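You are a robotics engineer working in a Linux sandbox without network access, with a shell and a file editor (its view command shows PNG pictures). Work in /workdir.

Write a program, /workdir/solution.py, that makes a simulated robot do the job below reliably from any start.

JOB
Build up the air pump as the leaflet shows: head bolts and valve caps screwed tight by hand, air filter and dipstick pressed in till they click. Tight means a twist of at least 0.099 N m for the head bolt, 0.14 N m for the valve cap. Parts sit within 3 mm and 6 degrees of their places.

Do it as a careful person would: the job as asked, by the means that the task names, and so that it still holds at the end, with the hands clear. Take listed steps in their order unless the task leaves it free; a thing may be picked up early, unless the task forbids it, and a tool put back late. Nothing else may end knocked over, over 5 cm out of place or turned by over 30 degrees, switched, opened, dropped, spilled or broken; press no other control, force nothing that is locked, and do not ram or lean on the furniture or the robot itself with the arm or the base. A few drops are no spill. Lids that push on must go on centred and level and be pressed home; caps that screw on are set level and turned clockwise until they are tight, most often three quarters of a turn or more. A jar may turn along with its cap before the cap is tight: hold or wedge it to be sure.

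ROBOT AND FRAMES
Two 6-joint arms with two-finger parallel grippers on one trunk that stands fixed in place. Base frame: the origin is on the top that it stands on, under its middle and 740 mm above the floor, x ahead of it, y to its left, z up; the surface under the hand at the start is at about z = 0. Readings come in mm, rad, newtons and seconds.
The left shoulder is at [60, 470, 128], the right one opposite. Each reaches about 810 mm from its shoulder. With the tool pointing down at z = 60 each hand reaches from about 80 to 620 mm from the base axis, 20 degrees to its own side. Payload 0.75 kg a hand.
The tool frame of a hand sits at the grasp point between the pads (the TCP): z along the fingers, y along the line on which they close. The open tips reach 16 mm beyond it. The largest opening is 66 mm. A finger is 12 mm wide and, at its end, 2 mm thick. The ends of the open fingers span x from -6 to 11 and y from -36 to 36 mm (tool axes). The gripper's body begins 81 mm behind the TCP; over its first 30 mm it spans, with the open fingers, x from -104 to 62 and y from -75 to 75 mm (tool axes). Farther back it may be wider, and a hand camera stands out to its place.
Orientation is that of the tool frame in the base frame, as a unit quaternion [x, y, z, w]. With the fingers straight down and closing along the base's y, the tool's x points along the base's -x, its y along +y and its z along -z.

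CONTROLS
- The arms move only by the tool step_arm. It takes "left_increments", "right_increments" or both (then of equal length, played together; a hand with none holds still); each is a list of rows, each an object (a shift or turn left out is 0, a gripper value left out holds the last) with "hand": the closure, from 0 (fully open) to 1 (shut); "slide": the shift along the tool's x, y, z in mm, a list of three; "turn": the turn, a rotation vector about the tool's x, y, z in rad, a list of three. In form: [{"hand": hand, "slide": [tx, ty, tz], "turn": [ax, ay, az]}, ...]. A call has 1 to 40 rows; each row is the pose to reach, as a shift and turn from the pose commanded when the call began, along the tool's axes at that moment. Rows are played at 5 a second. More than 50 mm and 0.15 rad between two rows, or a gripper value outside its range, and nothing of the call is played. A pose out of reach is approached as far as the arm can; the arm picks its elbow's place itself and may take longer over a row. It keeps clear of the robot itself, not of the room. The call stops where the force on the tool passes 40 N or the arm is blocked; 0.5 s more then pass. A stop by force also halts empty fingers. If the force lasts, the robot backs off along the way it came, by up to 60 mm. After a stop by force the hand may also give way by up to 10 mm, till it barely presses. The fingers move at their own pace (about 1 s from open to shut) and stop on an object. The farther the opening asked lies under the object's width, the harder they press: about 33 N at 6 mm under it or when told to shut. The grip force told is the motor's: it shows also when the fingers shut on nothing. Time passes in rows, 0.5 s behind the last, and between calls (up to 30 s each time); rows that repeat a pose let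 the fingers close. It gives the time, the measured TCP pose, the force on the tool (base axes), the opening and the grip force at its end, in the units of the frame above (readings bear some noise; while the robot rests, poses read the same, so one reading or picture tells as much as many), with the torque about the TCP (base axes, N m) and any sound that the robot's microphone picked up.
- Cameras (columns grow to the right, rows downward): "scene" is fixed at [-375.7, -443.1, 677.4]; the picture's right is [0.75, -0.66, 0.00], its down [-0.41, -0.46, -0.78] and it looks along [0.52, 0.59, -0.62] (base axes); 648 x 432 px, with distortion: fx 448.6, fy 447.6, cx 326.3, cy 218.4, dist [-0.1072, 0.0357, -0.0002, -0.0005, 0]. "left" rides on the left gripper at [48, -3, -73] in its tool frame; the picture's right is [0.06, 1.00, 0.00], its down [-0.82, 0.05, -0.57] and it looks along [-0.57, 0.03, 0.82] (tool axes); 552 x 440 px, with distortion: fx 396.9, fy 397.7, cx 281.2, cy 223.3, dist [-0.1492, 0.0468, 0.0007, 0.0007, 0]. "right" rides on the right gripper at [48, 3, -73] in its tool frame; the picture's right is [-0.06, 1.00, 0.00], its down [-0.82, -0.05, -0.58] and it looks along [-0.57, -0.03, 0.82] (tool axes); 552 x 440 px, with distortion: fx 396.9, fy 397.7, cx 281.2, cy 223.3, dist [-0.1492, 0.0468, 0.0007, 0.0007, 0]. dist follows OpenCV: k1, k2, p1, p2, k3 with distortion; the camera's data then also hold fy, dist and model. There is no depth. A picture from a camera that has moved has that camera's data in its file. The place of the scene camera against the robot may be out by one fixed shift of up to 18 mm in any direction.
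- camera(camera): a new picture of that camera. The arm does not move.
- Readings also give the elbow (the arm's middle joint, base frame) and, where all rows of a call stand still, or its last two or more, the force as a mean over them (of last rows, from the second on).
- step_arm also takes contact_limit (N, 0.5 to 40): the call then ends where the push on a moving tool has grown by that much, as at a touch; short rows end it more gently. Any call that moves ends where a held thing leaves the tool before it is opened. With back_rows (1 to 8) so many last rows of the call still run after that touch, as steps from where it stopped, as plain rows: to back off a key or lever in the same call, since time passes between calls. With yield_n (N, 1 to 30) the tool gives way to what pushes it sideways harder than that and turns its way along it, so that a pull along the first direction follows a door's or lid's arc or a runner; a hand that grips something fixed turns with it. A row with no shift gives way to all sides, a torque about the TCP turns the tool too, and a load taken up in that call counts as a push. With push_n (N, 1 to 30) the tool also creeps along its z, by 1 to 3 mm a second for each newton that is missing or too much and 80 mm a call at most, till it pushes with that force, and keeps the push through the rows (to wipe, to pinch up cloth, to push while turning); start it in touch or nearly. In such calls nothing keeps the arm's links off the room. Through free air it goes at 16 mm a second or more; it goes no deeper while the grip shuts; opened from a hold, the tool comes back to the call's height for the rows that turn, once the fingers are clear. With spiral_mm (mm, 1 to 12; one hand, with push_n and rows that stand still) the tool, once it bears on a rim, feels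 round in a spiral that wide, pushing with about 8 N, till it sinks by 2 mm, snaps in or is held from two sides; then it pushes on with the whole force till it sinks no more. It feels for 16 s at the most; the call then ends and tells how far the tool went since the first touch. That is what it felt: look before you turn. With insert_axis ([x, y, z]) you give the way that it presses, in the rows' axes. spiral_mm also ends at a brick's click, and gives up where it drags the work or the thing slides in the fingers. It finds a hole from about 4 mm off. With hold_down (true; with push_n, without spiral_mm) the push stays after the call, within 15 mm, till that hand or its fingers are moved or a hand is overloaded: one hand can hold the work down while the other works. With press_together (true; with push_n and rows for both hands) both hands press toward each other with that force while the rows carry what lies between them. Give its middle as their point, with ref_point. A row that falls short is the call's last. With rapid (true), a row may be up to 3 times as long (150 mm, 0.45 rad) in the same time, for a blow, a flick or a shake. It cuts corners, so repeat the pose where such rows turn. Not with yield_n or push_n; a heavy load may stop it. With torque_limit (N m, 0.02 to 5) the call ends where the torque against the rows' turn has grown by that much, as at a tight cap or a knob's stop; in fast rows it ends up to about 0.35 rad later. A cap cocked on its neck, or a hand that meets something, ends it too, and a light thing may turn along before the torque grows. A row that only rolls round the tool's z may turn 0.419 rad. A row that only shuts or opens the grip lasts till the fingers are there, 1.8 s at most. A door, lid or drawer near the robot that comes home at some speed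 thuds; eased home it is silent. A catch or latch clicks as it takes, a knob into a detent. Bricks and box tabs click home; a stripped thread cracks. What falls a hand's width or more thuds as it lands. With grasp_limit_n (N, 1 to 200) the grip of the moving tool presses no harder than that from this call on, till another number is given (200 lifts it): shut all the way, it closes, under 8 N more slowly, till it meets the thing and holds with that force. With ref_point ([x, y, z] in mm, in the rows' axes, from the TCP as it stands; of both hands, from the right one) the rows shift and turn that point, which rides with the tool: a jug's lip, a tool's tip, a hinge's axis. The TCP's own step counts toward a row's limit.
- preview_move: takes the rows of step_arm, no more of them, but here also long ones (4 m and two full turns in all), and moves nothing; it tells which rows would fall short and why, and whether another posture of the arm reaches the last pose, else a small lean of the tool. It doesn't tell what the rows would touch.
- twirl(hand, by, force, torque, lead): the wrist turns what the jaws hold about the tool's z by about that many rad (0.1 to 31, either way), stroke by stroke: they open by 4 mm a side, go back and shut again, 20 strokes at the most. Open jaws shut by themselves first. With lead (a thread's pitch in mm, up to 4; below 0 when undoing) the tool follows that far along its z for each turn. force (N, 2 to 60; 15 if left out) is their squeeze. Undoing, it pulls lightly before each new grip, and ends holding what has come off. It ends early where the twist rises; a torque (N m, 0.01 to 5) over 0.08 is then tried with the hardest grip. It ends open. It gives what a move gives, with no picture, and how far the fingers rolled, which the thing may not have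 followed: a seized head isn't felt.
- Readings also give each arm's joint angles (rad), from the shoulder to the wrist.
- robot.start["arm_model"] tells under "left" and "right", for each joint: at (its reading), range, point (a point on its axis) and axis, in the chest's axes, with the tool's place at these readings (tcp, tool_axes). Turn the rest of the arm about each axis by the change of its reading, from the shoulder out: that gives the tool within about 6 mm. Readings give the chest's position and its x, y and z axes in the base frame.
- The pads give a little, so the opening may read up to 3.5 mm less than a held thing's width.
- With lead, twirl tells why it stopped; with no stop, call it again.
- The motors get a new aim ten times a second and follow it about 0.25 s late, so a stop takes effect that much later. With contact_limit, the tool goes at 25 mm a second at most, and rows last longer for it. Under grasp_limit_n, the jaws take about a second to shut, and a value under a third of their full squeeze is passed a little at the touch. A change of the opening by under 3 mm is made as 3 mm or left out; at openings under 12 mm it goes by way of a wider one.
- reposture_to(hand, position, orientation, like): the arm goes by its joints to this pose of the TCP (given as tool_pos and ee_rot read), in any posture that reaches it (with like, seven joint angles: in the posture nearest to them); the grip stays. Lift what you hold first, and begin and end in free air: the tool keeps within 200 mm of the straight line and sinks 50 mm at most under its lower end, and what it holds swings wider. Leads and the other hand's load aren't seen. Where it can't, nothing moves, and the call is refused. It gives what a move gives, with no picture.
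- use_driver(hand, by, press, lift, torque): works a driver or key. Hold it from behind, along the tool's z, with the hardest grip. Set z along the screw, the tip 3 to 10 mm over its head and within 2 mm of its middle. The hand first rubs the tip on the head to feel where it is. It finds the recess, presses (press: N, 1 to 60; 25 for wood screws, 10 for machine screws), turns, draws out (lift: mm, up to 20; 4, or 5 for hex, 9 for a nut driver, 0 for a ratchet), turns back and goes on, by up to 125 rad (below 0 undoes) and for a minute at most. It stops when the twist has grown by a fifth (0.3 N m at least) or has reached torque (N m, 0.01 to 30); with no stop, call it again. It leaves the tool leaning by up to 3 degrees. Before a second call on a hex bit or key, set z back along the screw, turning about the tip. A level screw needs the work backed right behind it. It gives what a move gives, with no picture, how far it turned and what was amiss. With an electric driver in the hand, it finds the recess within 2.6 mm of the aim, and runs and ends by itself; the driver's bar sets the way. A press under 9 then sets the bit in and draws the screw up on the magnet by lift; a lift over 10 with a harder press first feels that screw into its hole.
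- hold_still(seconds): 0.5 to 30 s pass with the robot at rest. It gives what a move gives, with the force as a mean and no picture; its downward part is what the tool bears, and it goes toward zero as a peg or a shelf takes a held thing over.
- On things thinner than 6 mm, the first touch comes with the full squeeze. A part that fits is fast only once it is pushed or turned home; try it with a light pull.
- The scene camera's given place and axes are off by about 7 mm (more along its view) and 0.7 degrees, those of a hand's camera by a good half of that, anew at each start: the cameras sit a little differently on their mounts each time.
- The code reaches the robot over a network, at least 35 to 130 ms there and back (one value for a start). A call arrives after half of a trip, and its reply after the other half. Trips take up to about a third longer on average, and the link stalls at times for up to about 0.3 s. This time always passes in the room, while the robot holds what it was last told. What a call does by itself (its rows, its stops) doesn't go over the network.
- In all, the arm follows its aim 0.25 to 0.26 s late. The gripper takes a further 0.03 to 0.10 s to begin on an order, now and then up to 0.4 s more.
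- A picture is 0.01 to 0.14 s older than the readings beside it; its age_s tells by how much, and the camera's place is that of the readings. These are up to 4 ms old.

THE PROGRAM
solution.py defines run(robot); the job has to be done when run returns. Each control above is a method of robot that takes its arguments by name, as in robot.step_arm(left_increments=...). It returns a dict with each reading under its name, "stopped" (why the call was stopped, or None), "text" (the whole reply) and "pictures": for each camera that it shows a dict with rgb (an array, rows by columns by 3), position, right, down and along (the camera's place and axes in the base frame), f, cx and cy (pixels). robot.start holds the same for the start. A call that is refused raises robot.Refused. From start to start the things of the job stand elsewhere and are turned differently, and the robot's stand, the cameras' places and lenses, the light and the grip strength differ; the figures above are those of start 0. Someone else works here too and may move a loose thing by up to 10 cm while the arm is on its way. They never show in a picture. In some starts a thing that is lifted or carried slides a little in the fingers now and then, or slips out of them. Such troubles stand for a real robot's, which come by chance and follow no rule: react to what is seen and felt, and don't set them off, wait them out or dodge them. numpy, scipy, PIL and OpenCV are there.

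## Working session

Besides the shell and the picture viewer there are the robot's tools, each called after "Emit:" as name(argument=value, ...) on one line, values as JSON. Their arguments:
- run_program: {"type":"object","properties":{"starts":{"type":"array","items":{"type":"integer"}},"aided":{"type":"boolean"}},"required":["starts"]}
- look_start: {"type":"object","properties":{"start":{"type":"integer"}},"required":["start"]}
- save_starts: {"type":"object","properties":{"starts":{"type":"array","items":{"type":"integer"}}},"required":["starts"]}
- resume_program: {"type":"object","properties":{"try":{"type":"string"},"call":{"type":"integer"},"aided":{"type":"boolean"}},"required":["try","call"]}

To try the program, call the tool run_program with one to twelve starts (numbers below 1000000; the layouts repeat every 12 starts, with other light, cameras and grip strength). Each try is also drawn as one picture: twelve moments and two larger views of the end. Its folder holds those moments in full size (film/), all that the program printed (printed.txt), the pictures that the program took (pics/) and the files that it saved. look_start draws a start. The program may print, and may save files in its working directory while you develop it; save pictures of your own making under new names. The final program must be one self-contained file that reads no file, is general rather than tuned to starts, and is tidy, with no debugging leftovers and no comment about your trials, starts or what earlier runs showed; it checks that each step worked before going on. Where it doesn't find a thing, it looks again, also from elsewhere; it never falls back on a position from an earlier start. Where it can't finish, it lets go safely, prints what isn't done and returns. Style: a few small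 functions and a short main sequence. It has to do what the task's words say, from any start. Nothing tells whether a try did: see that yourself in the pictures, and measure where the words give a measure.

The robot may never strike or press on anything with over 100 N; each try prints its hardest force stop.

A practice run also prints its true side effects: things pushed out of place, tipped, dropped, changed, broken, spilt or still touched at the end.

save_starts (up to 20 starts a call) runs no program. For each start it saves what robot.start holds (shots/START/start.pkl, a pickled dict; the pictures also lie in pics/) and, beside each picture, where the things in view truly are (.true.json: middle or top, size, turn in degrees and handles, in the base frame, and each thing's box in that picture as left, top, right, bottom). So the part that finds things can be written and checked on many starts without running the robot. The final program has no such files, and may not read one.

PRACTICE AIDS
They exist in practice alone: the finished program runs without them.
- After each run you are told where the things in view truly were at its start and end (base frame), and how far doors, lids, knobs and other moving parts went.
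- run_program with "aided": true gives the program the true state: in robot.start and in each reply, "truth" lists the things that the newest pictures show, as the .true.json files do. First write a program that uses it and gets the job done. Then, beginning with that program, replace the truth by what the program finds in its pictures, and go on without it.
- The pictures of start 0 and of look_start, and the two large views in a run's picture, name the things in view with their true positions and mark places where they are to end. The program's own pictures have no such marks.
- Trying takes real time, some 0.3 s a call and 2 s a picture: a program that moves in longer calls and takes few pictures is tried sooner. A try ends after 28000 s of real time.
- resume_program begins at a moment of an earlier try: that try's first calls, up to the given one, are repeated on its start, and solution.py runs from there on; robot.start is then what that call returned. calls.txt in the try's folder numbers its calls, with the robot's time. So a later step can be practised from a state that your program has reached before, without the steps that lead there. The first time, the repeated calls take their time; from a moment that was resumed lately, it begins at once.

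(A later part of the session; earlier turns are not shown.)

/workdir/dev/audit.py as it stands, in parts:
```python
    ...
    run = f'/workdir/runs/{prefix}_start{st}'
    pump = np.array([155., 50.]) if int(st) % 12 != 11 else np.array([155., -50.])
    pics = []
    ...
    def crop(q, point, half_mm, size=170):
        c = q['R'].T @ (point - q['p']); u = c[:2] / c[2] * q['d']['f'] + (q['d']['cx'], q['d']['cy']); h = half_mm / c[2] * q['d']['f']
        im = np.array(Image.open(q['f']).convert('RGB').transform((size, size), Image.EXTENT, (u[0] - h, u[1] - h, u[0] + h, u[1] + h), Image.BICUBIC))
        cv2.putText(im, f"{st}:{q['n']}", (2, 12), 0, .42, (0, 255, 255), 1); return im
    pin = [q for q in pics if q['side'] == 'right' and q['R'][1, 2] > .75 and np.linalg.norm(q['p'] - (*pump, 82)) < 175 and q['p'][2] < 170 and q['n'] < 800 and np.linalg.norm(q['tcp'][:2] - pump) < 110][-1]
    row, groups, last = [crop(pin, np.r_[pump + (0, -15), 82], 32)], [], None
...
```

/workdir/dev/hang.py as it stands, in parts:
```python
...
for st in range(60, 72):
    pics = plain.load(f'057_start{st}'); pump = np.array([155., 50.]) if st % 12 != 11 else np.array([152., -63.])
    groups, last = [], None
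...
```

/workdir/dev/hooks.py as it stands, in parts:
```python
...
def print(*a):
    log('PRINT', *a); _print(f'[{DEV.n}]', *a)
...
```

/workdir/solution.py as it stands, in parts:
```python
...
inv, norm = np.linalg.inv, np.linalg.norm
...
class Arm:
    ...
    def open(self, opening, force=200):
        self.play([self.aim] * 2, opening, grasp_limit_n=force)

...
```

Emit:
run_program(starts=[72,73,74,75,76,77,78,79,80,81,82,83])

```text
start 72: the program ran to its end; ended at 2437 s after 1989 calls; force stops 0; side effects: none; picture: runs/062_start72/film.png
truly, at the start (base frame, mm): piston middle [0.0, 104.0, 17.0], turned -96.0 degrees; piston pin middle [25.0, -100.0, 21.0], turned 1.0 degrees; cylinder barrel middle [24.0, 270.0, 28.0], turned -77.0 degrees; cylinder head middle [148.0, 226.0, 14.0], turned -98.0 degrees; brass valve middle [27.0, -173.0, 7.0], turned -67.0 degrees; valve spring middle [75.0, -56.0, 8.0], turned -68.0 degrees; brass valve middle [103.0, -141.0, 7.0], turned -115.0 degrees; valve spring middle [48.0, -248.0, 8.0], turned -115.0 degrees; head bolt middle [210.0, -131.0, 57.0], turned -90.0 degrees; head bolt middle [210.0, -167.0, 57.0], turned -90.0 degrees; head bolt middle [210.0, -203.0, 57.0], turned -90.0 degrees; head bolt middle [210.0, -239.0, 57.0], turned -90.0 degrees; valve cap middle [244.0, -33.0, 11.0], turned -55.0 degrees; valve cap middle [120.0, -198.0, 11.0], turned -68.0 degrees; air filter middle [220.0, 336.0, 50.0], turned -90.0 degrees; dipstick middle [220.0, 274.0, 26.0], turned -90.0 degrees
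truly, at the end (base frame, mm): cylinder barrel middle [153.0, 54.0, 86.0], turned -91.0 degrees; cylinder head middle [153.0, 55.0, 122.0], turned -91.0 degrees; head bolt middle [175.0, 76.0, 98.0], turned 86.0 degrees; head bolt middle [131.0, 33.0, 98.0], turned -46.0 degrees; head bolt middle [131.0, 77.0, 98.0], turned 80.0 degrees; head bolt middle [175.0, 32.0, 98.0], turned -74.0 degrees; valve cap middle [153.0, 103.0, 140.0], turned -45.0 degrees; valve cap middle [153.0, 7.0, 140.0], turned -54.0 degrees; air filter middle [153.0, 55.0, 148.0], turned -135.0 degrees; dipstick middle [106.0, 55.0, 34.0], turned -39.0 degrees; silicone spray can middle [543.0, 495.0, 100.0], turned -84.0 degrees; leaflet middle [430.0, 133.0, 133.0], turned -85.0 degrees; wood block middle [542.0, -428.0, 20.0], turned -87.0 degrees; grease tin middle [545.0, -300.0, 30.0], turned -85.0 degrees; crankcase middle [145.0, 55.0, 46.0], turned -91.0 degrees; carton middle [543.0, 613.0, 20.0], turned -87.0 degrees
start_pin: the piston pin has slipped out
The pump is built up.

start 73: the program ran to its end; ended at 2229 s after 1863 calls; force stops 0; side effects: none; picture: runs/062_start73/film.png
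truly, at the start (base frame, mm): piston middle [42.0, 112.0, 17.0], turned -60.0 degrees; piston pin middle [25.0, -100.0, 21.0], turned 1.0 degrees; cylinder barrel middle [12.0, 293.0, 28.0], turned -80.0 degrees; cylinder head middle [134.0, 206.0, 14.0], turned -96.0 degrees; brass valve middle [138.0, -248.0, 7.0], turned -97.0 degrees; valve spring middle [145.0, -107.0, 8.0], turned -125.0 degrees; brass valve middle [-7.0, -262.0, 7.0], turned -84.0 degrees; valve spring middle [-9.0, -183.0, 8.0], turned -92.0 degrees; head bolt middle [210.0, -131.0, 57.0], turned -90.0 degrees; head bolt middle [210.0, -167.0, 57.0], turned -90.0 degrees; head bolt middle [210.0, -203.0, 57.0], turned -90.0 degrees; head bolt middle [210.0, -239.0, 57.0], turned -90.0 degrees; valve cap middle [98.0, -99.0, 11.0], turned -107.0 degrees; valve cap middle [245.0, -46.0, 11.0], turned -88.0 degrees; air filter middle [220.0, 336.0, 50.0], turned -90.0 degrees; dipstick middle [220.0, 274.0, 26.0], turned -90.0 degrees
truly, at the end (base frame, mm): cylinder barrel middle [155.0, 50.0, 86.0], turned -90.0 degrees; cylinder head middle [155.0, 50.0, 122.0], turned -90.0 degrees; head bolt middle [133.0, 72.0, 98.0], turned 87.0 degrees; head bolt middle [133.0, 28.0, 98.0], turned -50.0 degrees; head bolt middle [177.0, 28.0, 98.0], turned -96.0 degrees; valve cap middle [155.0, 98.0, 140.0], turned -114.0 degrees; valve cap middle [155.0, 2.0, 140.0], turned -65.0 degrees; air filter middle [155.0, 50.0, 148.0], turned -134.0 degrees; dipstick middle [108.0, 50.0, 34.0], turned -41.0 degrees; silicone spray can middle [543.0, 495.0, 100.0], turned -84.0 degrees; wood block middle [542.0, -428.0, 20.0], turned -87.0 degrees; grease tin middle [545.0, -300.0, 30.0], turned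 -85.0 degrees; crankcase middle [147.0, 50.0, 46.0], turned -90.0 degrees; carton middle [543.0, 613.0, 20.0], turned -87.0 degrees
The pump is built up.

start 74: the program ran to its end; ended at 2403 s after 1951 calls; force stops 0; side effects: none; picture: runs/062_start74/film.png
truly, at the start (base frame, mm): piston middle [-1.0, 138.0, 17.0], turned -125.0 degrees; piston pin middle [25.0, -100.0, 21.0], turned 1.0 degrees; cylinder barrel middle [15.0, 258.0, 28.0], turned -60.0 degrees; cylinder head middle [123.0, 240.0, 14.0], turned -83.0 degrees; brass valve middle [-12.0, -78.0, 7.0], turned -104.0 degrees; valve spring middle [16.0, -180.0, 8.0], turned -72.0 degrees; brass valve middle [94.0, -87.0, 7.0], turned -104.0 degrees; valve spring middle [-29.0, -154.0, 8.0], turned -87.0 degrees; head bolt middle [210.0, -131.0, 57.0], turned -90.0 degrees; head bolt middle [210.0, -167.0, 57.0], turned -90.0 degrees; head bolt middle [210.0, -203.0, 57.0], turned -90.0 degrees; head bolt middle [210.0, -239.0, 57.0], turned -90.0 degrees; valve cap middle [164.0, -50.0, 11.0], turned -107.0 degrees; valve cap middle [141.0, -201.0, 11.0], turned -111.0 degrees; air filter middle [220.0, 336.0, 50.0], turned -90.0 degrees; dipstick middle [220.0, 274.0, 26.0], turned -90.0 degrees
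truly, at the end (base frame, mm): cylinder barrel middle [155.0, 50.0, 86.0], turned -90.0 degrees; cylinder head middle [155.0, 50.0, 122.0], turned -90.0 degrees; head bolt middle [133.0, 72.0, 98.0], turned 87.0 degrees; head bolt middle [177.0, 28.0, 98.0], turned -73.0 degrees; head bolt middle [133.0, 28.0, 98.0], turned -66.0 degrees; valve cap middle [155.0, 98.0, 140.0], turned -114.0 degrees; valve cap middle [155.0, 2.0, 140.0], turned -100.0 degrees; air filter middle [155.0, 50.0, 148.0], turned -135.0 degrees; dipstick middle [108.0, 50.0, 34.0], turned -40.0 degrees; silicone spray can middle [543.0, 495.0, 100.0], turned -84.0 degrees; wood block middle [542.0, -428.0, 20.0], turned -87.0 degrees; grease tin middle [545.0, -300.0, 30.0], turned -85.0 degrees; crankcase middle [147.0, 51.0, 46.0], turned -90.0 degrees; carton middle [543.0, 613.0, 20.0], turned -87.0 degrees
fit_spring: the valve spring is not where it was
The pump is built up.

start 75: the program ran to its end; ended at 2458 s after 1950 calls; force stops 0; side effects: none; picture: runs/062_start75/film.png
truly, at the start (base frame, mm): piston middle [12.0, 99.0, 17.0], turned -102.0 degrees; piston pin middle [25.0, -100.0, 21.0], turned 1.0 degrees; cylinder barrel middle [12.0, 280.0, 28.0], turned -105.0 degrees; cylinder head middle [133.0, 206.0, 14.0], turned -83.0 degrees; brass valve middle [-15.0, -128.0, 7.0], turned -74.0 degrees; valve spring middle [25.0, -186.0, 8.0], turned -105.0 degrees; brass valve middle [126.0, -284.0, 7.0], turned -114.0 degrees; valve spring middle [92.0, -97.0, 8.0], turned -107.0 degrees; head bolt middle [210.0, -131.0, 57.0], turned -90.0 degrees; head bolt middle [210.0, -167.0, 57.0], turned -90.0 degrees; head bolt middle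 [210.0, -203.0, 57.0], turned -90.0 degrees; head bolt middle [210.0, -239.0, 57.0], turned -90.0 degrees; valve cap middle [246.0, -27.0, 11.0], turned -97.0 degrees; valve cap middle [156.0, -151.0, 11.0], turned -87.0 degrees; air filter middle [220.0, 336.0, 50.0], turned -90.0 degrees; dipstick middle [220.0, 274.0, 26.0], turned -90.0 degrees
truly, at the end (base frame, mm): cylinder barrel middle [155.0, 51.0, 86.0], turned -90.0 degrees; cylinder head middle [155.0, 51.0, 122.0], turned -89.0 degrees; head bolt middle [177.0, 29.0, 98.0], turned -113.0 degrees; head bolt middle [133.0, 73.0, 98.0], turned -159.0 degrees; head bolt middle [133.0, 29.0, 98.0], turned -72.0 degrees; valve cap middle [155.0, 3.0, 140.0], turned -118.0 degrees; valve cap middle [154.0, 99.0, 140.0], turned -77.0 degrees; air filter middle [155.0, 51.0, 148.0], turned -134.0 degrees; dipstick middle [108.0, 51.0, 34.0], turned -42.0 degrees; silicone spray can middle [543.0, 495.0, 100.0], turned -84.0 degrees; wood block middle [542.0, -428.0, 20.0], turned -87.0 degrees; grease tin middle [545.0, -300.0, 30.0], turned -85.0 degrees; crankcase middle [147.0, 51.0, 46.0], turned -90.0 degrees; carton middle [543.0, 613.0, 20.0], turned -87.0 degrees
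fit_piston: the piston's bore does not show
fit_piston: the piston is not where it was
The pump is built up.

start 76: the program ran to its end; ended at 2445 s after 2035 calls; force stops 0; side effects: none; picture: runs/062_start76/film.png
truly, at the start (base frame, mm): piston middle [13.0, 221.0, 17.0], turned -71.0 degrees; piston pin middle [25.0, -100.0, 21.0], turned 1.0 degrees; cylinder barrel middle [25.0, 309.0, 28.0], turned -107.0 degrees; cylinder head middle [109.0, 264.0, 14.0], turned -91.0 degrees; brass valve middle [-17.0, -173.0, 7.0], turned -64.0 degrees; valve spring middle [-36.0, -74.0, 8.0], turned -71.0 degrees; brass valve middle [127.0, -260.0, 7.0], turned -71.0 degrees; valve spring middle [31.0, -226.0, 8.0], turned -65.0 degrees; head bolt middle [210.0, -131.0, 57.0], turned -90.0 degrees; head bolt middle [210.0, -167.0, 57.0], turned -90.0 degrees; head bolt middle [210.0, -203.0, 57.0], turned -90.0 degrees; head bolt middle [210.0, -239.0, 57.0], turned -90.0 degrees; valve cap middle [203.0, -52.0, 11.0], turned -75.0 degrees; valve cap middle [147.0, -129.0, 11.0], turned -100.0 degrees; air filter middle [220.0, 336.0, 50.0], turned -90.0 degrees; dipstick middle [220.0, 274.0, 26.0], turned -90.0 degrees
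truly, at the end (base frame, mm): cylinder barrel middle [154.0, 52.0, 86.0], turned -90.0 degrees; cylinder head middle [154.0, 52.0, 122.0], turned -90.0 degrees; head bolt middle [132.0, 74.0, 98.0], turned 86.0 degrees; head bolt middle [132.0, 30.0, 98.0], turned -52.0 degrees; head bolt middle [176.0, 30.0, 98.0], turned -130.0 degrees; valve cap middle [154.0, 4.0, 140.0], turned 24.0 degrees; valve cap middle [154.0, 100.0, 140.0], turned -88.0 degrees; air filter middle [154.0, 52.0, 148.0], turned -134.0 degrees; dipstick middle [107.0, 52.0, 34.0], turned -40.0 degrees; silicone spray can middle [543.0, 495.0, 100.0], turned -84.0 degrees; wood block middle [542.0, -428.0, 20.0], turned -87.0 degrees; grease tin middle [545.0, -300.0, 30.0], turned -85.0 degrees; crankcase middle [146.0, 52.0, 46.0], turned -90.0 degrees; carton middle [543.0, 613.0, 20.0], turned -87.0 degrees
fit_spring: the valve spring lay awkwardly
The pump is built up.

start 77: the program ran to its end; ended at 2342 s after 1903 calls; force stops 0; side effects: none; picture: runs/062_start77/film.png
truly, at the start (base frame, mm): piston middle [35.0, 173.0, 17.0], turned -91.0 degrees; piston pin middle [25.0, -100.0, 21.0], turned 1.0 degrees; cylinder barrel middle [12.0, 263.0, 28.0], turned -75.0 degrees; cylinder head middle [118.0, 221.0, 14.0], turned -95.0 degrees; brass valve middle [-49.0, -113.0, 7.0], turned -124.0 degrees; valve spring middle [27.0, -192.0, 8.0], turned -75.0 degrees; brass valve middle [104.0, -244.0, 7.0], turned -72.0 degrees; valve spring middle [137.0, -281.0, 8.0], turned -103.0 degrees; head bolt middle [210.0, -131.0, 57.0], turned -90.0 degrees; head bolt middle [210.0, -167.0, 57.0], turned -90.0 degrees; head bolt middle [210.0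, -203.0, 57.0], turned -90.0 degrees; head bolt middle [210.0, -239.0, 57.0], turned -90.0 degrees; valve cap middle [255.0, -46.0, 11.0], turned -115.0 degrees; valve cap middle [152.0, -86.0, 11.0], turned -98.0 degrees; air filter middle [220.0, 336.0, 50.0], turned -90.0 degrees; dipstick middle [220.0, 274.0, 26.0], turned -90.0 degrees
truly, at the end (base frame, mm): cylinder barrel middle [154.0, 53.0, 86.0], turned -90.0 degrees; cylinder head middle [154.0, 53.0, 122.0], turned -90.0 degrees; head bolt middle [132.0, 75.0, 98.0], turned 86.0 degrees; head bolt middle [176.0, 31.0, 98.0], turned -72.0 degrees; head bolt middle [132.0, 31.0, 98.0], turned -29.0 degrees; valve cap middle [154.0, 5.0, 140.0], turned -91.0 degrees; valve cap middle [154.0, 101.0, 140.0], turned -91.0 degrees; air filter middle [154.0, 53.0, 148.0], turned -135.0 degrees; dipstick middle [107.0, 53.0, 34.0], turned -39.0 degrees; silicone spray can middle [543.0, 495.0, 100.0], turned -84.0 degrees; wood block middle [542.0, -428.0, 20.0], turned -87.0 degrees; grease tin middle [545.0, -300.0, 30.0], turned -85.0 degrees; leaflet middle [446.0, 98.0, 133.0], turned -85.0 degrees; crankcase middle [146.0, 54.0, 46.0], turned -90.0 degrees; carton middle [543.0, 613.0, 20.0], turned -87.0 degrees
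set_bolt: the head bolt is not where it was
The pump is built up.

start 78: the program ran to its end; ended at 2339 s after 1952 calls; force stops 0; side effects: none; picture: runs/062_start78/film.png
truly, at the start (base frame, mm): piston middle [25.0, 89.0, 17.0], turned -109.0 degrees; piston pin middle [25.0, -100.0, 21.0], turned 1.0 degrees; cylinder barrel middle [-28.0, 274.0, 28.0], turned -83.0 degrees; cylinder head middle [146.0, 224.0, 14.0], turned -96.0 degrees; brass valve middle [55.0, -139.0, 7.0], turned -101.0 degrees; valve spring middle [69.0, -100.0, 8.0], turned -118.0 degrees; brass valve middle [131.0, -248.0, 7.0], turned -123.0 degrees; valve spring middle [-39.0, -188.0, 8.0], turned -107.0 degrees; head bolt middle [210.0, -131.0, 57.0], turned -90.0 degrees; head bolt middle [210.0, -167.0, 57.0], turned -90.0 degrees; head bolt middle [210.0, -203.0, 57.0], turned -90.0 degrees; head bolt middle [210.0, -239.0, 57.0], turned -90.0 degrees; valve cap middle [112.0, -103.0, 11.0], turned -95.0 degrees; valve cap middle [107.0, -192.0, 11.0], turned -102.0 degrees; air filter middle [220.0, 336.0, 50.0], turned -90.0 degrees; dipstick middle [220.0, 274.0, 26.0], turned -90.0 degrees
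truly, at the end (base frame, mm): cylinder barrel middle [155.0, 51.0, 86.0], turned -89.0 degrees; cylinder head middle [154.0, 51.0, 122.0], turned -89.0 degrees; head bolt middle [177.0, 73.0, 98.0], turned 70.0 degrees; head bolt middle [177.0, 29.0, 98.0], turned -72.0 degrees; head bolt middle [133.0, 72.0, 98.0], turned -167.0 degrees; head bolt middle [133.0, 28.0, 98.0], turned -48.0 degrees; valve cap middle [154.0, 99.0, 140.0], turned -84.0 degrees; valve cap middle [155.0, 3.0, 140.0], turned -94.0 degrees; air filter middle [154.0, 51.0, 148.0], turned -134.0 degrees; dipstick middle [108.0, 50.0, 34.0], turned -41.0 degrees; silicone spray can middle [543.0, 495.0, 100.0], turned -84.0 degrees; wood block middle [542.0, -428.0, 20.0], turned -87.0 degrees; grease tin middle [545.0, -300.0, 30.0], turned -85.0 degrees; crankcase middle [147.0, 51.0, 46.0], turned -90.0 degrees; carton middle [543.0, 613.0, 20.0], turned -87.0 degrees
fit_valve: the valve is not where it was
The pump is built up.

start 79: the program ran to its end; ended at 2198 s after 1827 calls; force stops 0; side effects: none; picture: runs/062_start79/film.png
truly, at the start (base frame, mm): piston middle [35.0, 137.0, 17.0], turned -90.0 degrees; piston pin middle [25.0, -100.0, 21.0], turned 1.0 degrees; cylinder barrel middle [18.0, 247.0, 28.0], turned -91.0 degrees; cylinder head middle [148.0, 238.0, 14.0], turned -94.0 degrees; brass valve middle [8.0, -162.0, 7.0], turned -101.0 degrees; valve spring middle [32.0, -210.0, 8.0], turned -92.0 degrees; brass valve middle [108.0, -304.0, 7.0], turned -124.0 degrees; valve spring middle [-12.0, -234.0, 8.0], turned -93.0 degrees; head bolt middle [210.0, -131.0, 57.0], turned -90.0 degrees; head bolt middle [210.0, -167.0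, 57.0], turned -90.0 degrees; head bolt middle [210.0, -203.0, 57.0], turned -90.0 degrees; head bolt middle [210.0, -239.0, 57.0], turned -90.0 degrees; valve cap middle [154.0, -67.0, 11.0], turned -52.0 degrees; valve cap middle [139.0, -161.0, 11.0], turned -78.0 degrees; air filter middle [220.0, 336.0, 50.0], turned -90.0 degrees; dipstick middle [220.0, 274.0, 26.0], turned -90.0 degrees
truly, at the end (base frame, mm): cylinder barrel middle [154.0, 51.0, 86.0], turned -90.0 degrees; cylinder head middle [155.0, 51.0, 122.0], turned -90.0 degrees; head bolt middle [133.0, 29.0, 98.0], turned -31.0 degrees; head bolt middle [133.0, 73.0, 98.0], turned 28.0 degrees; head bolt middle [177.0, 29.0, 98.0], turned -75.0 degrees; valve cap middle [155.0, 99.0, 140.0], turned -45.0 degrees; valve cap middle [154.0, 3.0, 140.0], turned -57.0 degrees; air filter middle [155.0, 51.0, 148.0], turned -135.0 degrees; dipstick middle [108.0, 51.0, 34.0], turned -41.0 degrees; silicone spray can middle [543.0, 495.0, 100.0], turned -84.0 degrees; wood block middle [542.0, -428.0, 20.0], turned -87.0 degrees; grease tin middle [545.0, -300.0, 30.0], turned -85.0 degrees; crankcase middle [147.0, 51.0, 46.0], turned -90.0 degrees; leaflet middle [382.0, 19.0, 133.0], turned -79.0 degrees; carton middle [543.0, 613.0, 20.0], turned -87.0 degrees
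The pump is built up.

start 80: the program ran to its end; ended at 2309 s after 1856 calls; force stops 0; side effects: none; picture: runs/062_start80/film.png
truly, at the start (base frame, mm): piston middle [43.0, 136.0, 17.0], turned -105.0 degrees; piston pin middle [25.0, -100.0, 21.0], turned 1.0 degrees; cylinder barrel middle [42.0, 276.0, 28.0], turned -84.0 degrees; cylinder head middle [137.0, 233.0, 14.0], turned -94.0 degrees; brass valve middle [-37.0, -109.0, 7.0], turned -93.0 degrees; valve spring middle [88.0, -169.0, 8.0], turned -88.0 degrees; brass valve middle [8.0, -152.0, 7.0], turned -118.0 degrees; valve spring middle [45.0, -237.0, 8.0], turned -61.0 degrees; head bolt middle [210.0, -131.0, 57.0], turned -90.0 degrees; head bolt middle [210.0, -167.0, 57.0], turned -90.0 degrees; head bolt middle [210.0, -203.0, 57.0], turned -90.0 degrees; head bolt middle [210.0, -239.0, 57.0], turned -90.0 degrees; valve cap middle [123.0, -127.0, 11.0], turned -74.0 degrees; valve cap middle [116.0, -221.0, 11.0], turned -91.0 degrees; air filter middle [220.0, 336.0, 50.0], turned -90.0 degrees; dipstick middle [220.0, 274.0, 26.0], turned -90.0 degrees
truly, at the end (base frame, mm): cylinder barrel middle [153.0, 52.0, 86.0], turned -92.0 degrees; cylinder head middle [153.0, 52.0, 122.0], turned -92.0 degrees; head bolt middle [132.0, 75.0, 98.0], turned 87.0 degrees; head bolt middle [131.0, 31.0, 98.0], turned -31.0 degrees; head bolt middle [175.0, 30.0, 98.0], turned -92.0 degrees; valve cap middle [152.0, 4.0, 140.0], turned -67.0 degrees; valve cap middle [155.0, 100.0, 140.0], turned -84.0 degrees; air filter middle [153.0, 52.0, 148.0], turned -137.0 degrees; dipstick middle [106.0, 53.0, 34.0], turned -41.0 degrees; silicone spray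 can middle [543.0, 495.0, 100.0], turned -84.0 degrees; leaflet middle [395.0, 103.0, 133.0], turned -96.0 degrees; wood block middle [542.0, -428.0, 20.0], turned -87.0 degrees; grease tin middle [545.0, -300.0, 30.0], turned -85.0 degrees; crankcase middle [145.0, 53.0, 46.0], turned -91.0 degrees; carton middle [543.0, 613.0, 20.0], turned -87.0 degrees
The pump is built up.

start 81: the program ran to its end; ended at 2496 s after 1969 calls; force stops 0; side effects: none; picture: runs/062_start81/film.png
truly, at the start (base frame, mm): piston middle [17.0, 156.0, 17.0], turned -62.0 degrees; piston pin middle [25.0, -100.0, 21.0], turned 1.0 degrees; cylinder barrel middle [33.0, 245.0, 28.0], turned -95.0 degrees; cylinder head middle [123.0, 259.0, 14.0], turned -85.0 degrees; brass valve middle [103.0, -210.0, 7.0], turned -86.0 degrees; valve spring middle [83.0, -144.0, 8.0], turned -106.0 degrees; brass valve middle [123.0, -302.0, 7.0], turned -87.0 degrees; valve spring middle [17.0, -227.0, 8.0], turned -83.0 degrees; head bolt middle [210.0, -131.0, 57.0], turned -90.0 degrees; head bolt middle [210.0, -167.0, 57.0], turned -90.0 degrees; head bolt middle [210.0, -203.0, 57.0], turned -90.0 degrees; head bolt middle [210.0, -239.0, 57.0], turned -90.0 degrees; valve cap middle [168.0, -50.0, 11.0], turned -102.0 degrees; valve cap middle [75.0, -84.0, 11.0], turned -106.0 degrees; air filter middle [220.0, 336.0, 50.0], turned -90.0 degrees; dipstick middle [220.0, 274.0, 26.0], turned -90.0 degrees
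truly, at the end (base frame, mm): cylinder barrel middle [154.0, 52.0, 86.0], turned -90.0 degrees; cylinder head middle [154.0, 52.0, 122.0], turned -90.0 degrees; head bolt middle [132.0, 30.0, 98.0], turned -40.0 degrees; head bolt middle [132.0, 74.0, 98.0], turned 51.0 degrees; head bolt middle [176.0, 30.0, 98.0], turned -93.0 degrees; valve cap middle [154.0, 100.0, 140.0], turned -92.0 degrees; valve cap middle [154.0, 4.0, 140.0], turned -97.0 degrees; air filter middle [154.0, 52.0, 148.0], turned -135.0 degrees; dipstick middle [107.0, 51.0, 34.0], turned -42.0 degrees; silicone spray can middle [543.0, 495.0, 100.0], turned -84.0 degrees; wood block middle [542.0, -428.0, 20.0], turned -87.0 degrees; grease tin middle [545.0, -300.0, 30.0], turned -85.0 degrees; crankcase middle [146.0, 52.0, 46.0], turned -90.0 degrees; carton middle [543.0, 613.0, 20.0], turned -87.0 degrees
fit_valve: the valve is not where it was
The pump is built up.

start 82: the program ran to its end; ended at 2205 s after 1853 calls; force stops 0; side effects: none; picture: runs/062_start82/film.png
truly, at the start (base frame, mm): piston middle [17.0, 200.0, 17.0], turned -59.0 degrees; piston pin middle [25.0, -100.0, 21.0], turned 1.0 degrees; cylinder barrel middle [12.0, 298.0, 28.0], turned -59.0 degrees; cylinder head middle [123.0, 209.0, 14.0], turned -96.0 degrees; brass valve middle [62.0, -54.0, 7.0], turned -82.0 degrees; valve spring middle [-20.0, -118.0, 8.0], turned -128.0 degrees; brass valve middle [134.0, -251.0, 7.0], turned -102.0 degrees; valve spring middle [34.0, -253.0, 8.0], turned -94.0 degrees; head bolt middle [210.0, -131.0, 57.0], turned -90.0 degrees; head bolt middle [210.0, -167.0, 57.0], turned -90.0 degrees; head bolt middle [210.0, -203.0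, 57.0], turned -90.0 degrees; head bolt middle [210.0, -239.0, 57.0], turned -90.0 degrees; valve cap middle [91.0, -112.0, 11.0], turned -90.0 degrees; valve cap middle [144.0, -117.0, 11.0], turned -68.0 degrees; air filter middle [220.0, 336.0, 50.0], turned -90.0 degrees; dipstick middle [220.0, 274.0, 26.0], turned -90.0 degrees
truly, at the end (base frame, mm): cylinder barrel middle [154.0, 50.0, 86.0], turned -90.0 degrees; cylinder head middle [154.0, 49.0, 122.0], turned -90.0 degrees; head bolt middle [177.0, 28.0, 98.0], turned -89.0 degrees; head bolt middle [133.0, 28.0, 98.0], turned -51.0 degrees; head bolt middle [133.0, 72.0, 98.0], turned 90.0 degrees; valve cap middle [154.0, 1.0, 140.0], turned -92.0 degrees; valve cap middle [154.0, 97.0, 140.0], turned -52.0 degrees; air filter middle [154.0, 49.0, 148.0], turned -130.0 degrees; dipstick middle [108.0, 50.0, 34.0], turned -39.0 degrees; silicone spray can middle [543.0, 495.0, 100.0], turned -84.0 degrees; wood block middle [542.0, -428.0, 20.0], turned -87.0 degrees; grease tin middle [545.0, -300.0, 30.0], turned -85.0 degrees; leaflet middle [426.0, 76.0, 133.0], turned -89.0 degrees; crankcase middle [147.0, 50.0, 46.0], turned -90.0 degrees; carton middle [543.0, 613.0, 20.0], turned -87.0 degrees
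The pump is built up.

start 83: the program ran to its end; ended at 2217 s after 1856 calls; force stops 0; side effects: none; picture: runs/062_start83/film.png
truly, at the start (base frame, mm): piston middle [24.0, 106.0, 17.0], turned -114.0 degrees; piston pin middle [25.0, -200.0, 21.0], turned 1.0 degrees; cylinder barrel middle [125.0, 235.0, 28.0], turned -61.0 degrees; cylinder head middle [132.0, 112.0, 14.0], turned -98.0 degrees; brass valve middle [-6.0, -265.0, 7.0], turned -57.0 degrees; valve spring middle [-51.0, -257.0, 8.0], turned -102.0 degrees; brass valve middle [56.0, -235.0, 7.0], turned -114.0 degrees; valve spring middle [12.0, -342.0, 8.0], turned -73.0 degrees; head bolt middle [210.0, -231.0, 57.0], turned -90.0 degrees; head bolt middle [210.0, -267.0, 57.0], turned -90.0 degrees; head bolt middle [210.0, -303.0, 57.0], turned -90.0 degrees; head bolt middle [210.0, -339.0, 57.0], turned -90.0 degrees; valve cap middle [119.0, -204.0, 11.0], turned -81.0 degrees; valve cap middle [145.0, -288.0, 11.0], turned -89.0 degrees; air filter middle [220.0, 236.0, 50.0], turned -90.0 degrees; dipstick middle [220.0, 174.0, 26.0], turned -90.0 degrees
truly, at the end (base frame, mm): cylinder barrel middle [156.0, -49.0, 86.0], turned -89.0 degrees; cylinder head middle [156.0, -49.0, 122.0], turned -89.0 degrees; head bolt middle [134.0, -71.0, 98.0], turned -31.0 degrees; head bolt middle [133.0, -28.0, 98.0], turned -112.0 degrees; head bolt middle [177.0, -27.0, 98.0], turned -51.0 degrees; valve cap middle [154.0, -1.0, 140.0], turned -94.0 degrees; valve cap middle [157.0, -97.0, 140.0], turned -61.0 degrees; air filter middle [156.0, -49.0, 148.0], turned -120.0 degrees; dipstick middle [108.0, -50.0, 34.0], turned 3.0 degrees; silicone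 spray can middle [543.0, 395.0, 100.0], turned -84.0 degrees; grease tin middle [545.0, -400.0, 30.0], turned -85.0 degrees; carton middle [543.0, 513.0, 20.0], turned -87.0 degrees; wood block middle [542.0, -528.0, 20.0], turned -87.0 degrees; crankcase middle [147.0, -49.0, 46.0], turned -90.0 degrees; leaflet middle [396.0, -30.0, 133.0], turned -102.0 degrees
The pump is built up.
```

```bash
cd /workdir; cmp solution.py runs/062_start83/solution.py && echo "solution.py is the one that ran"; cp solution.py solution_plain_062.py
python3 - <<'EOF'
s=open('/workdir/dev/audit.py').read()
s=s.replace("and q['p'][2] < 170]","and q['p'][2] < 170 and q['n'] < 800 and np.linalg.norm(q['tcp'][:2] - pump) < 110]").replace("np.array([152., -63.])","np.array([155., -50.])")
s=s.replace("    row.append(crop(groups[1][0][1], np.r_[pump, 140], 50))\n","")
open('/workdir/dev/audit.py','w').write(s)
EOF
python3 dev/audit.py 062 72 73 74 75 76 77; cp v/s.png v/s1.png; python3 dev/audit.py 062 78 79 80 81 82 83; cp v/s.png v/s2.png
```

```text
solution.py is the one that ran
```

View /workdir/v/s1.png

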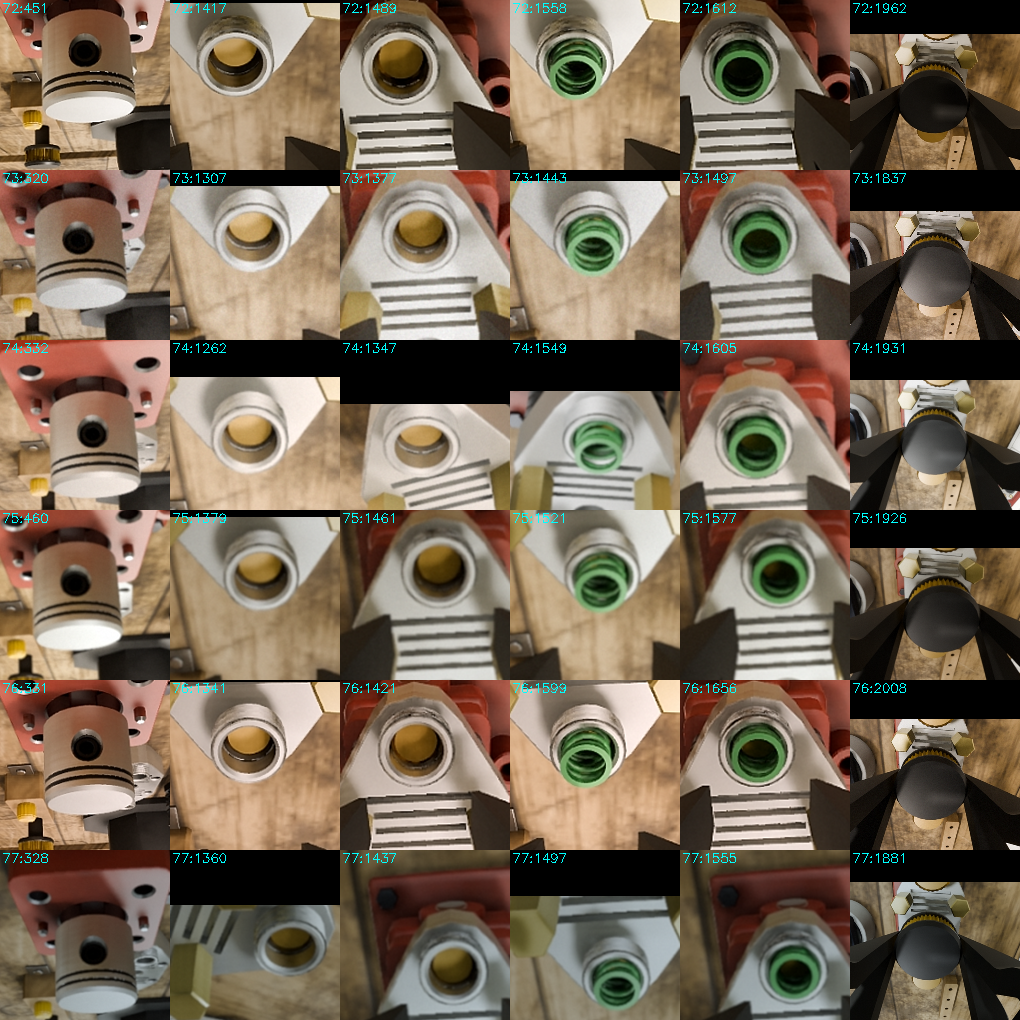

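View /workdir/v/s2.png

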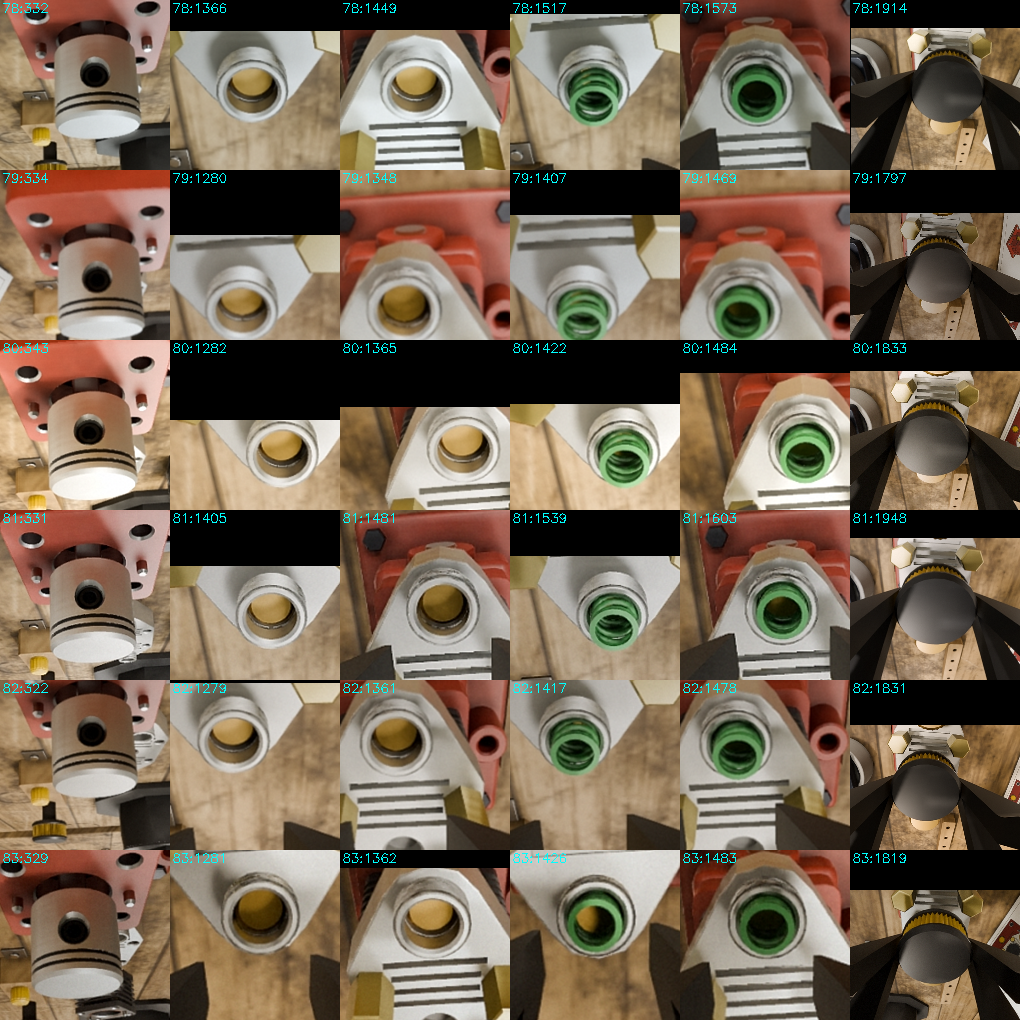

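```bash
cd /workdir && cmp solution.py solution_plain_062.py && echo identical && wc -l solution.py && python3 -c "import ast;ast.parse(open('solution.py').read());print('parses')" && grep -nE "open\(|pickle|imwrite|imread|np\.load|np\.save|truth|\.json" solution.py | head
```

```text
identical
1794 solution.py
parses
720:    def open(self, opening, force=200):
1309:    arm.open(opening)
1316:        arm.open(0, force)
1319:        arm.open(opening)
1380:    arm.open(arm.opening + 2 * spare)
1399:    arm.open(0, 20)
1404:    arm.open(opening)
1461:            arm.open(0, 12)
1467:        arm.open(width + 8)
1483:    arm.open(0)
```

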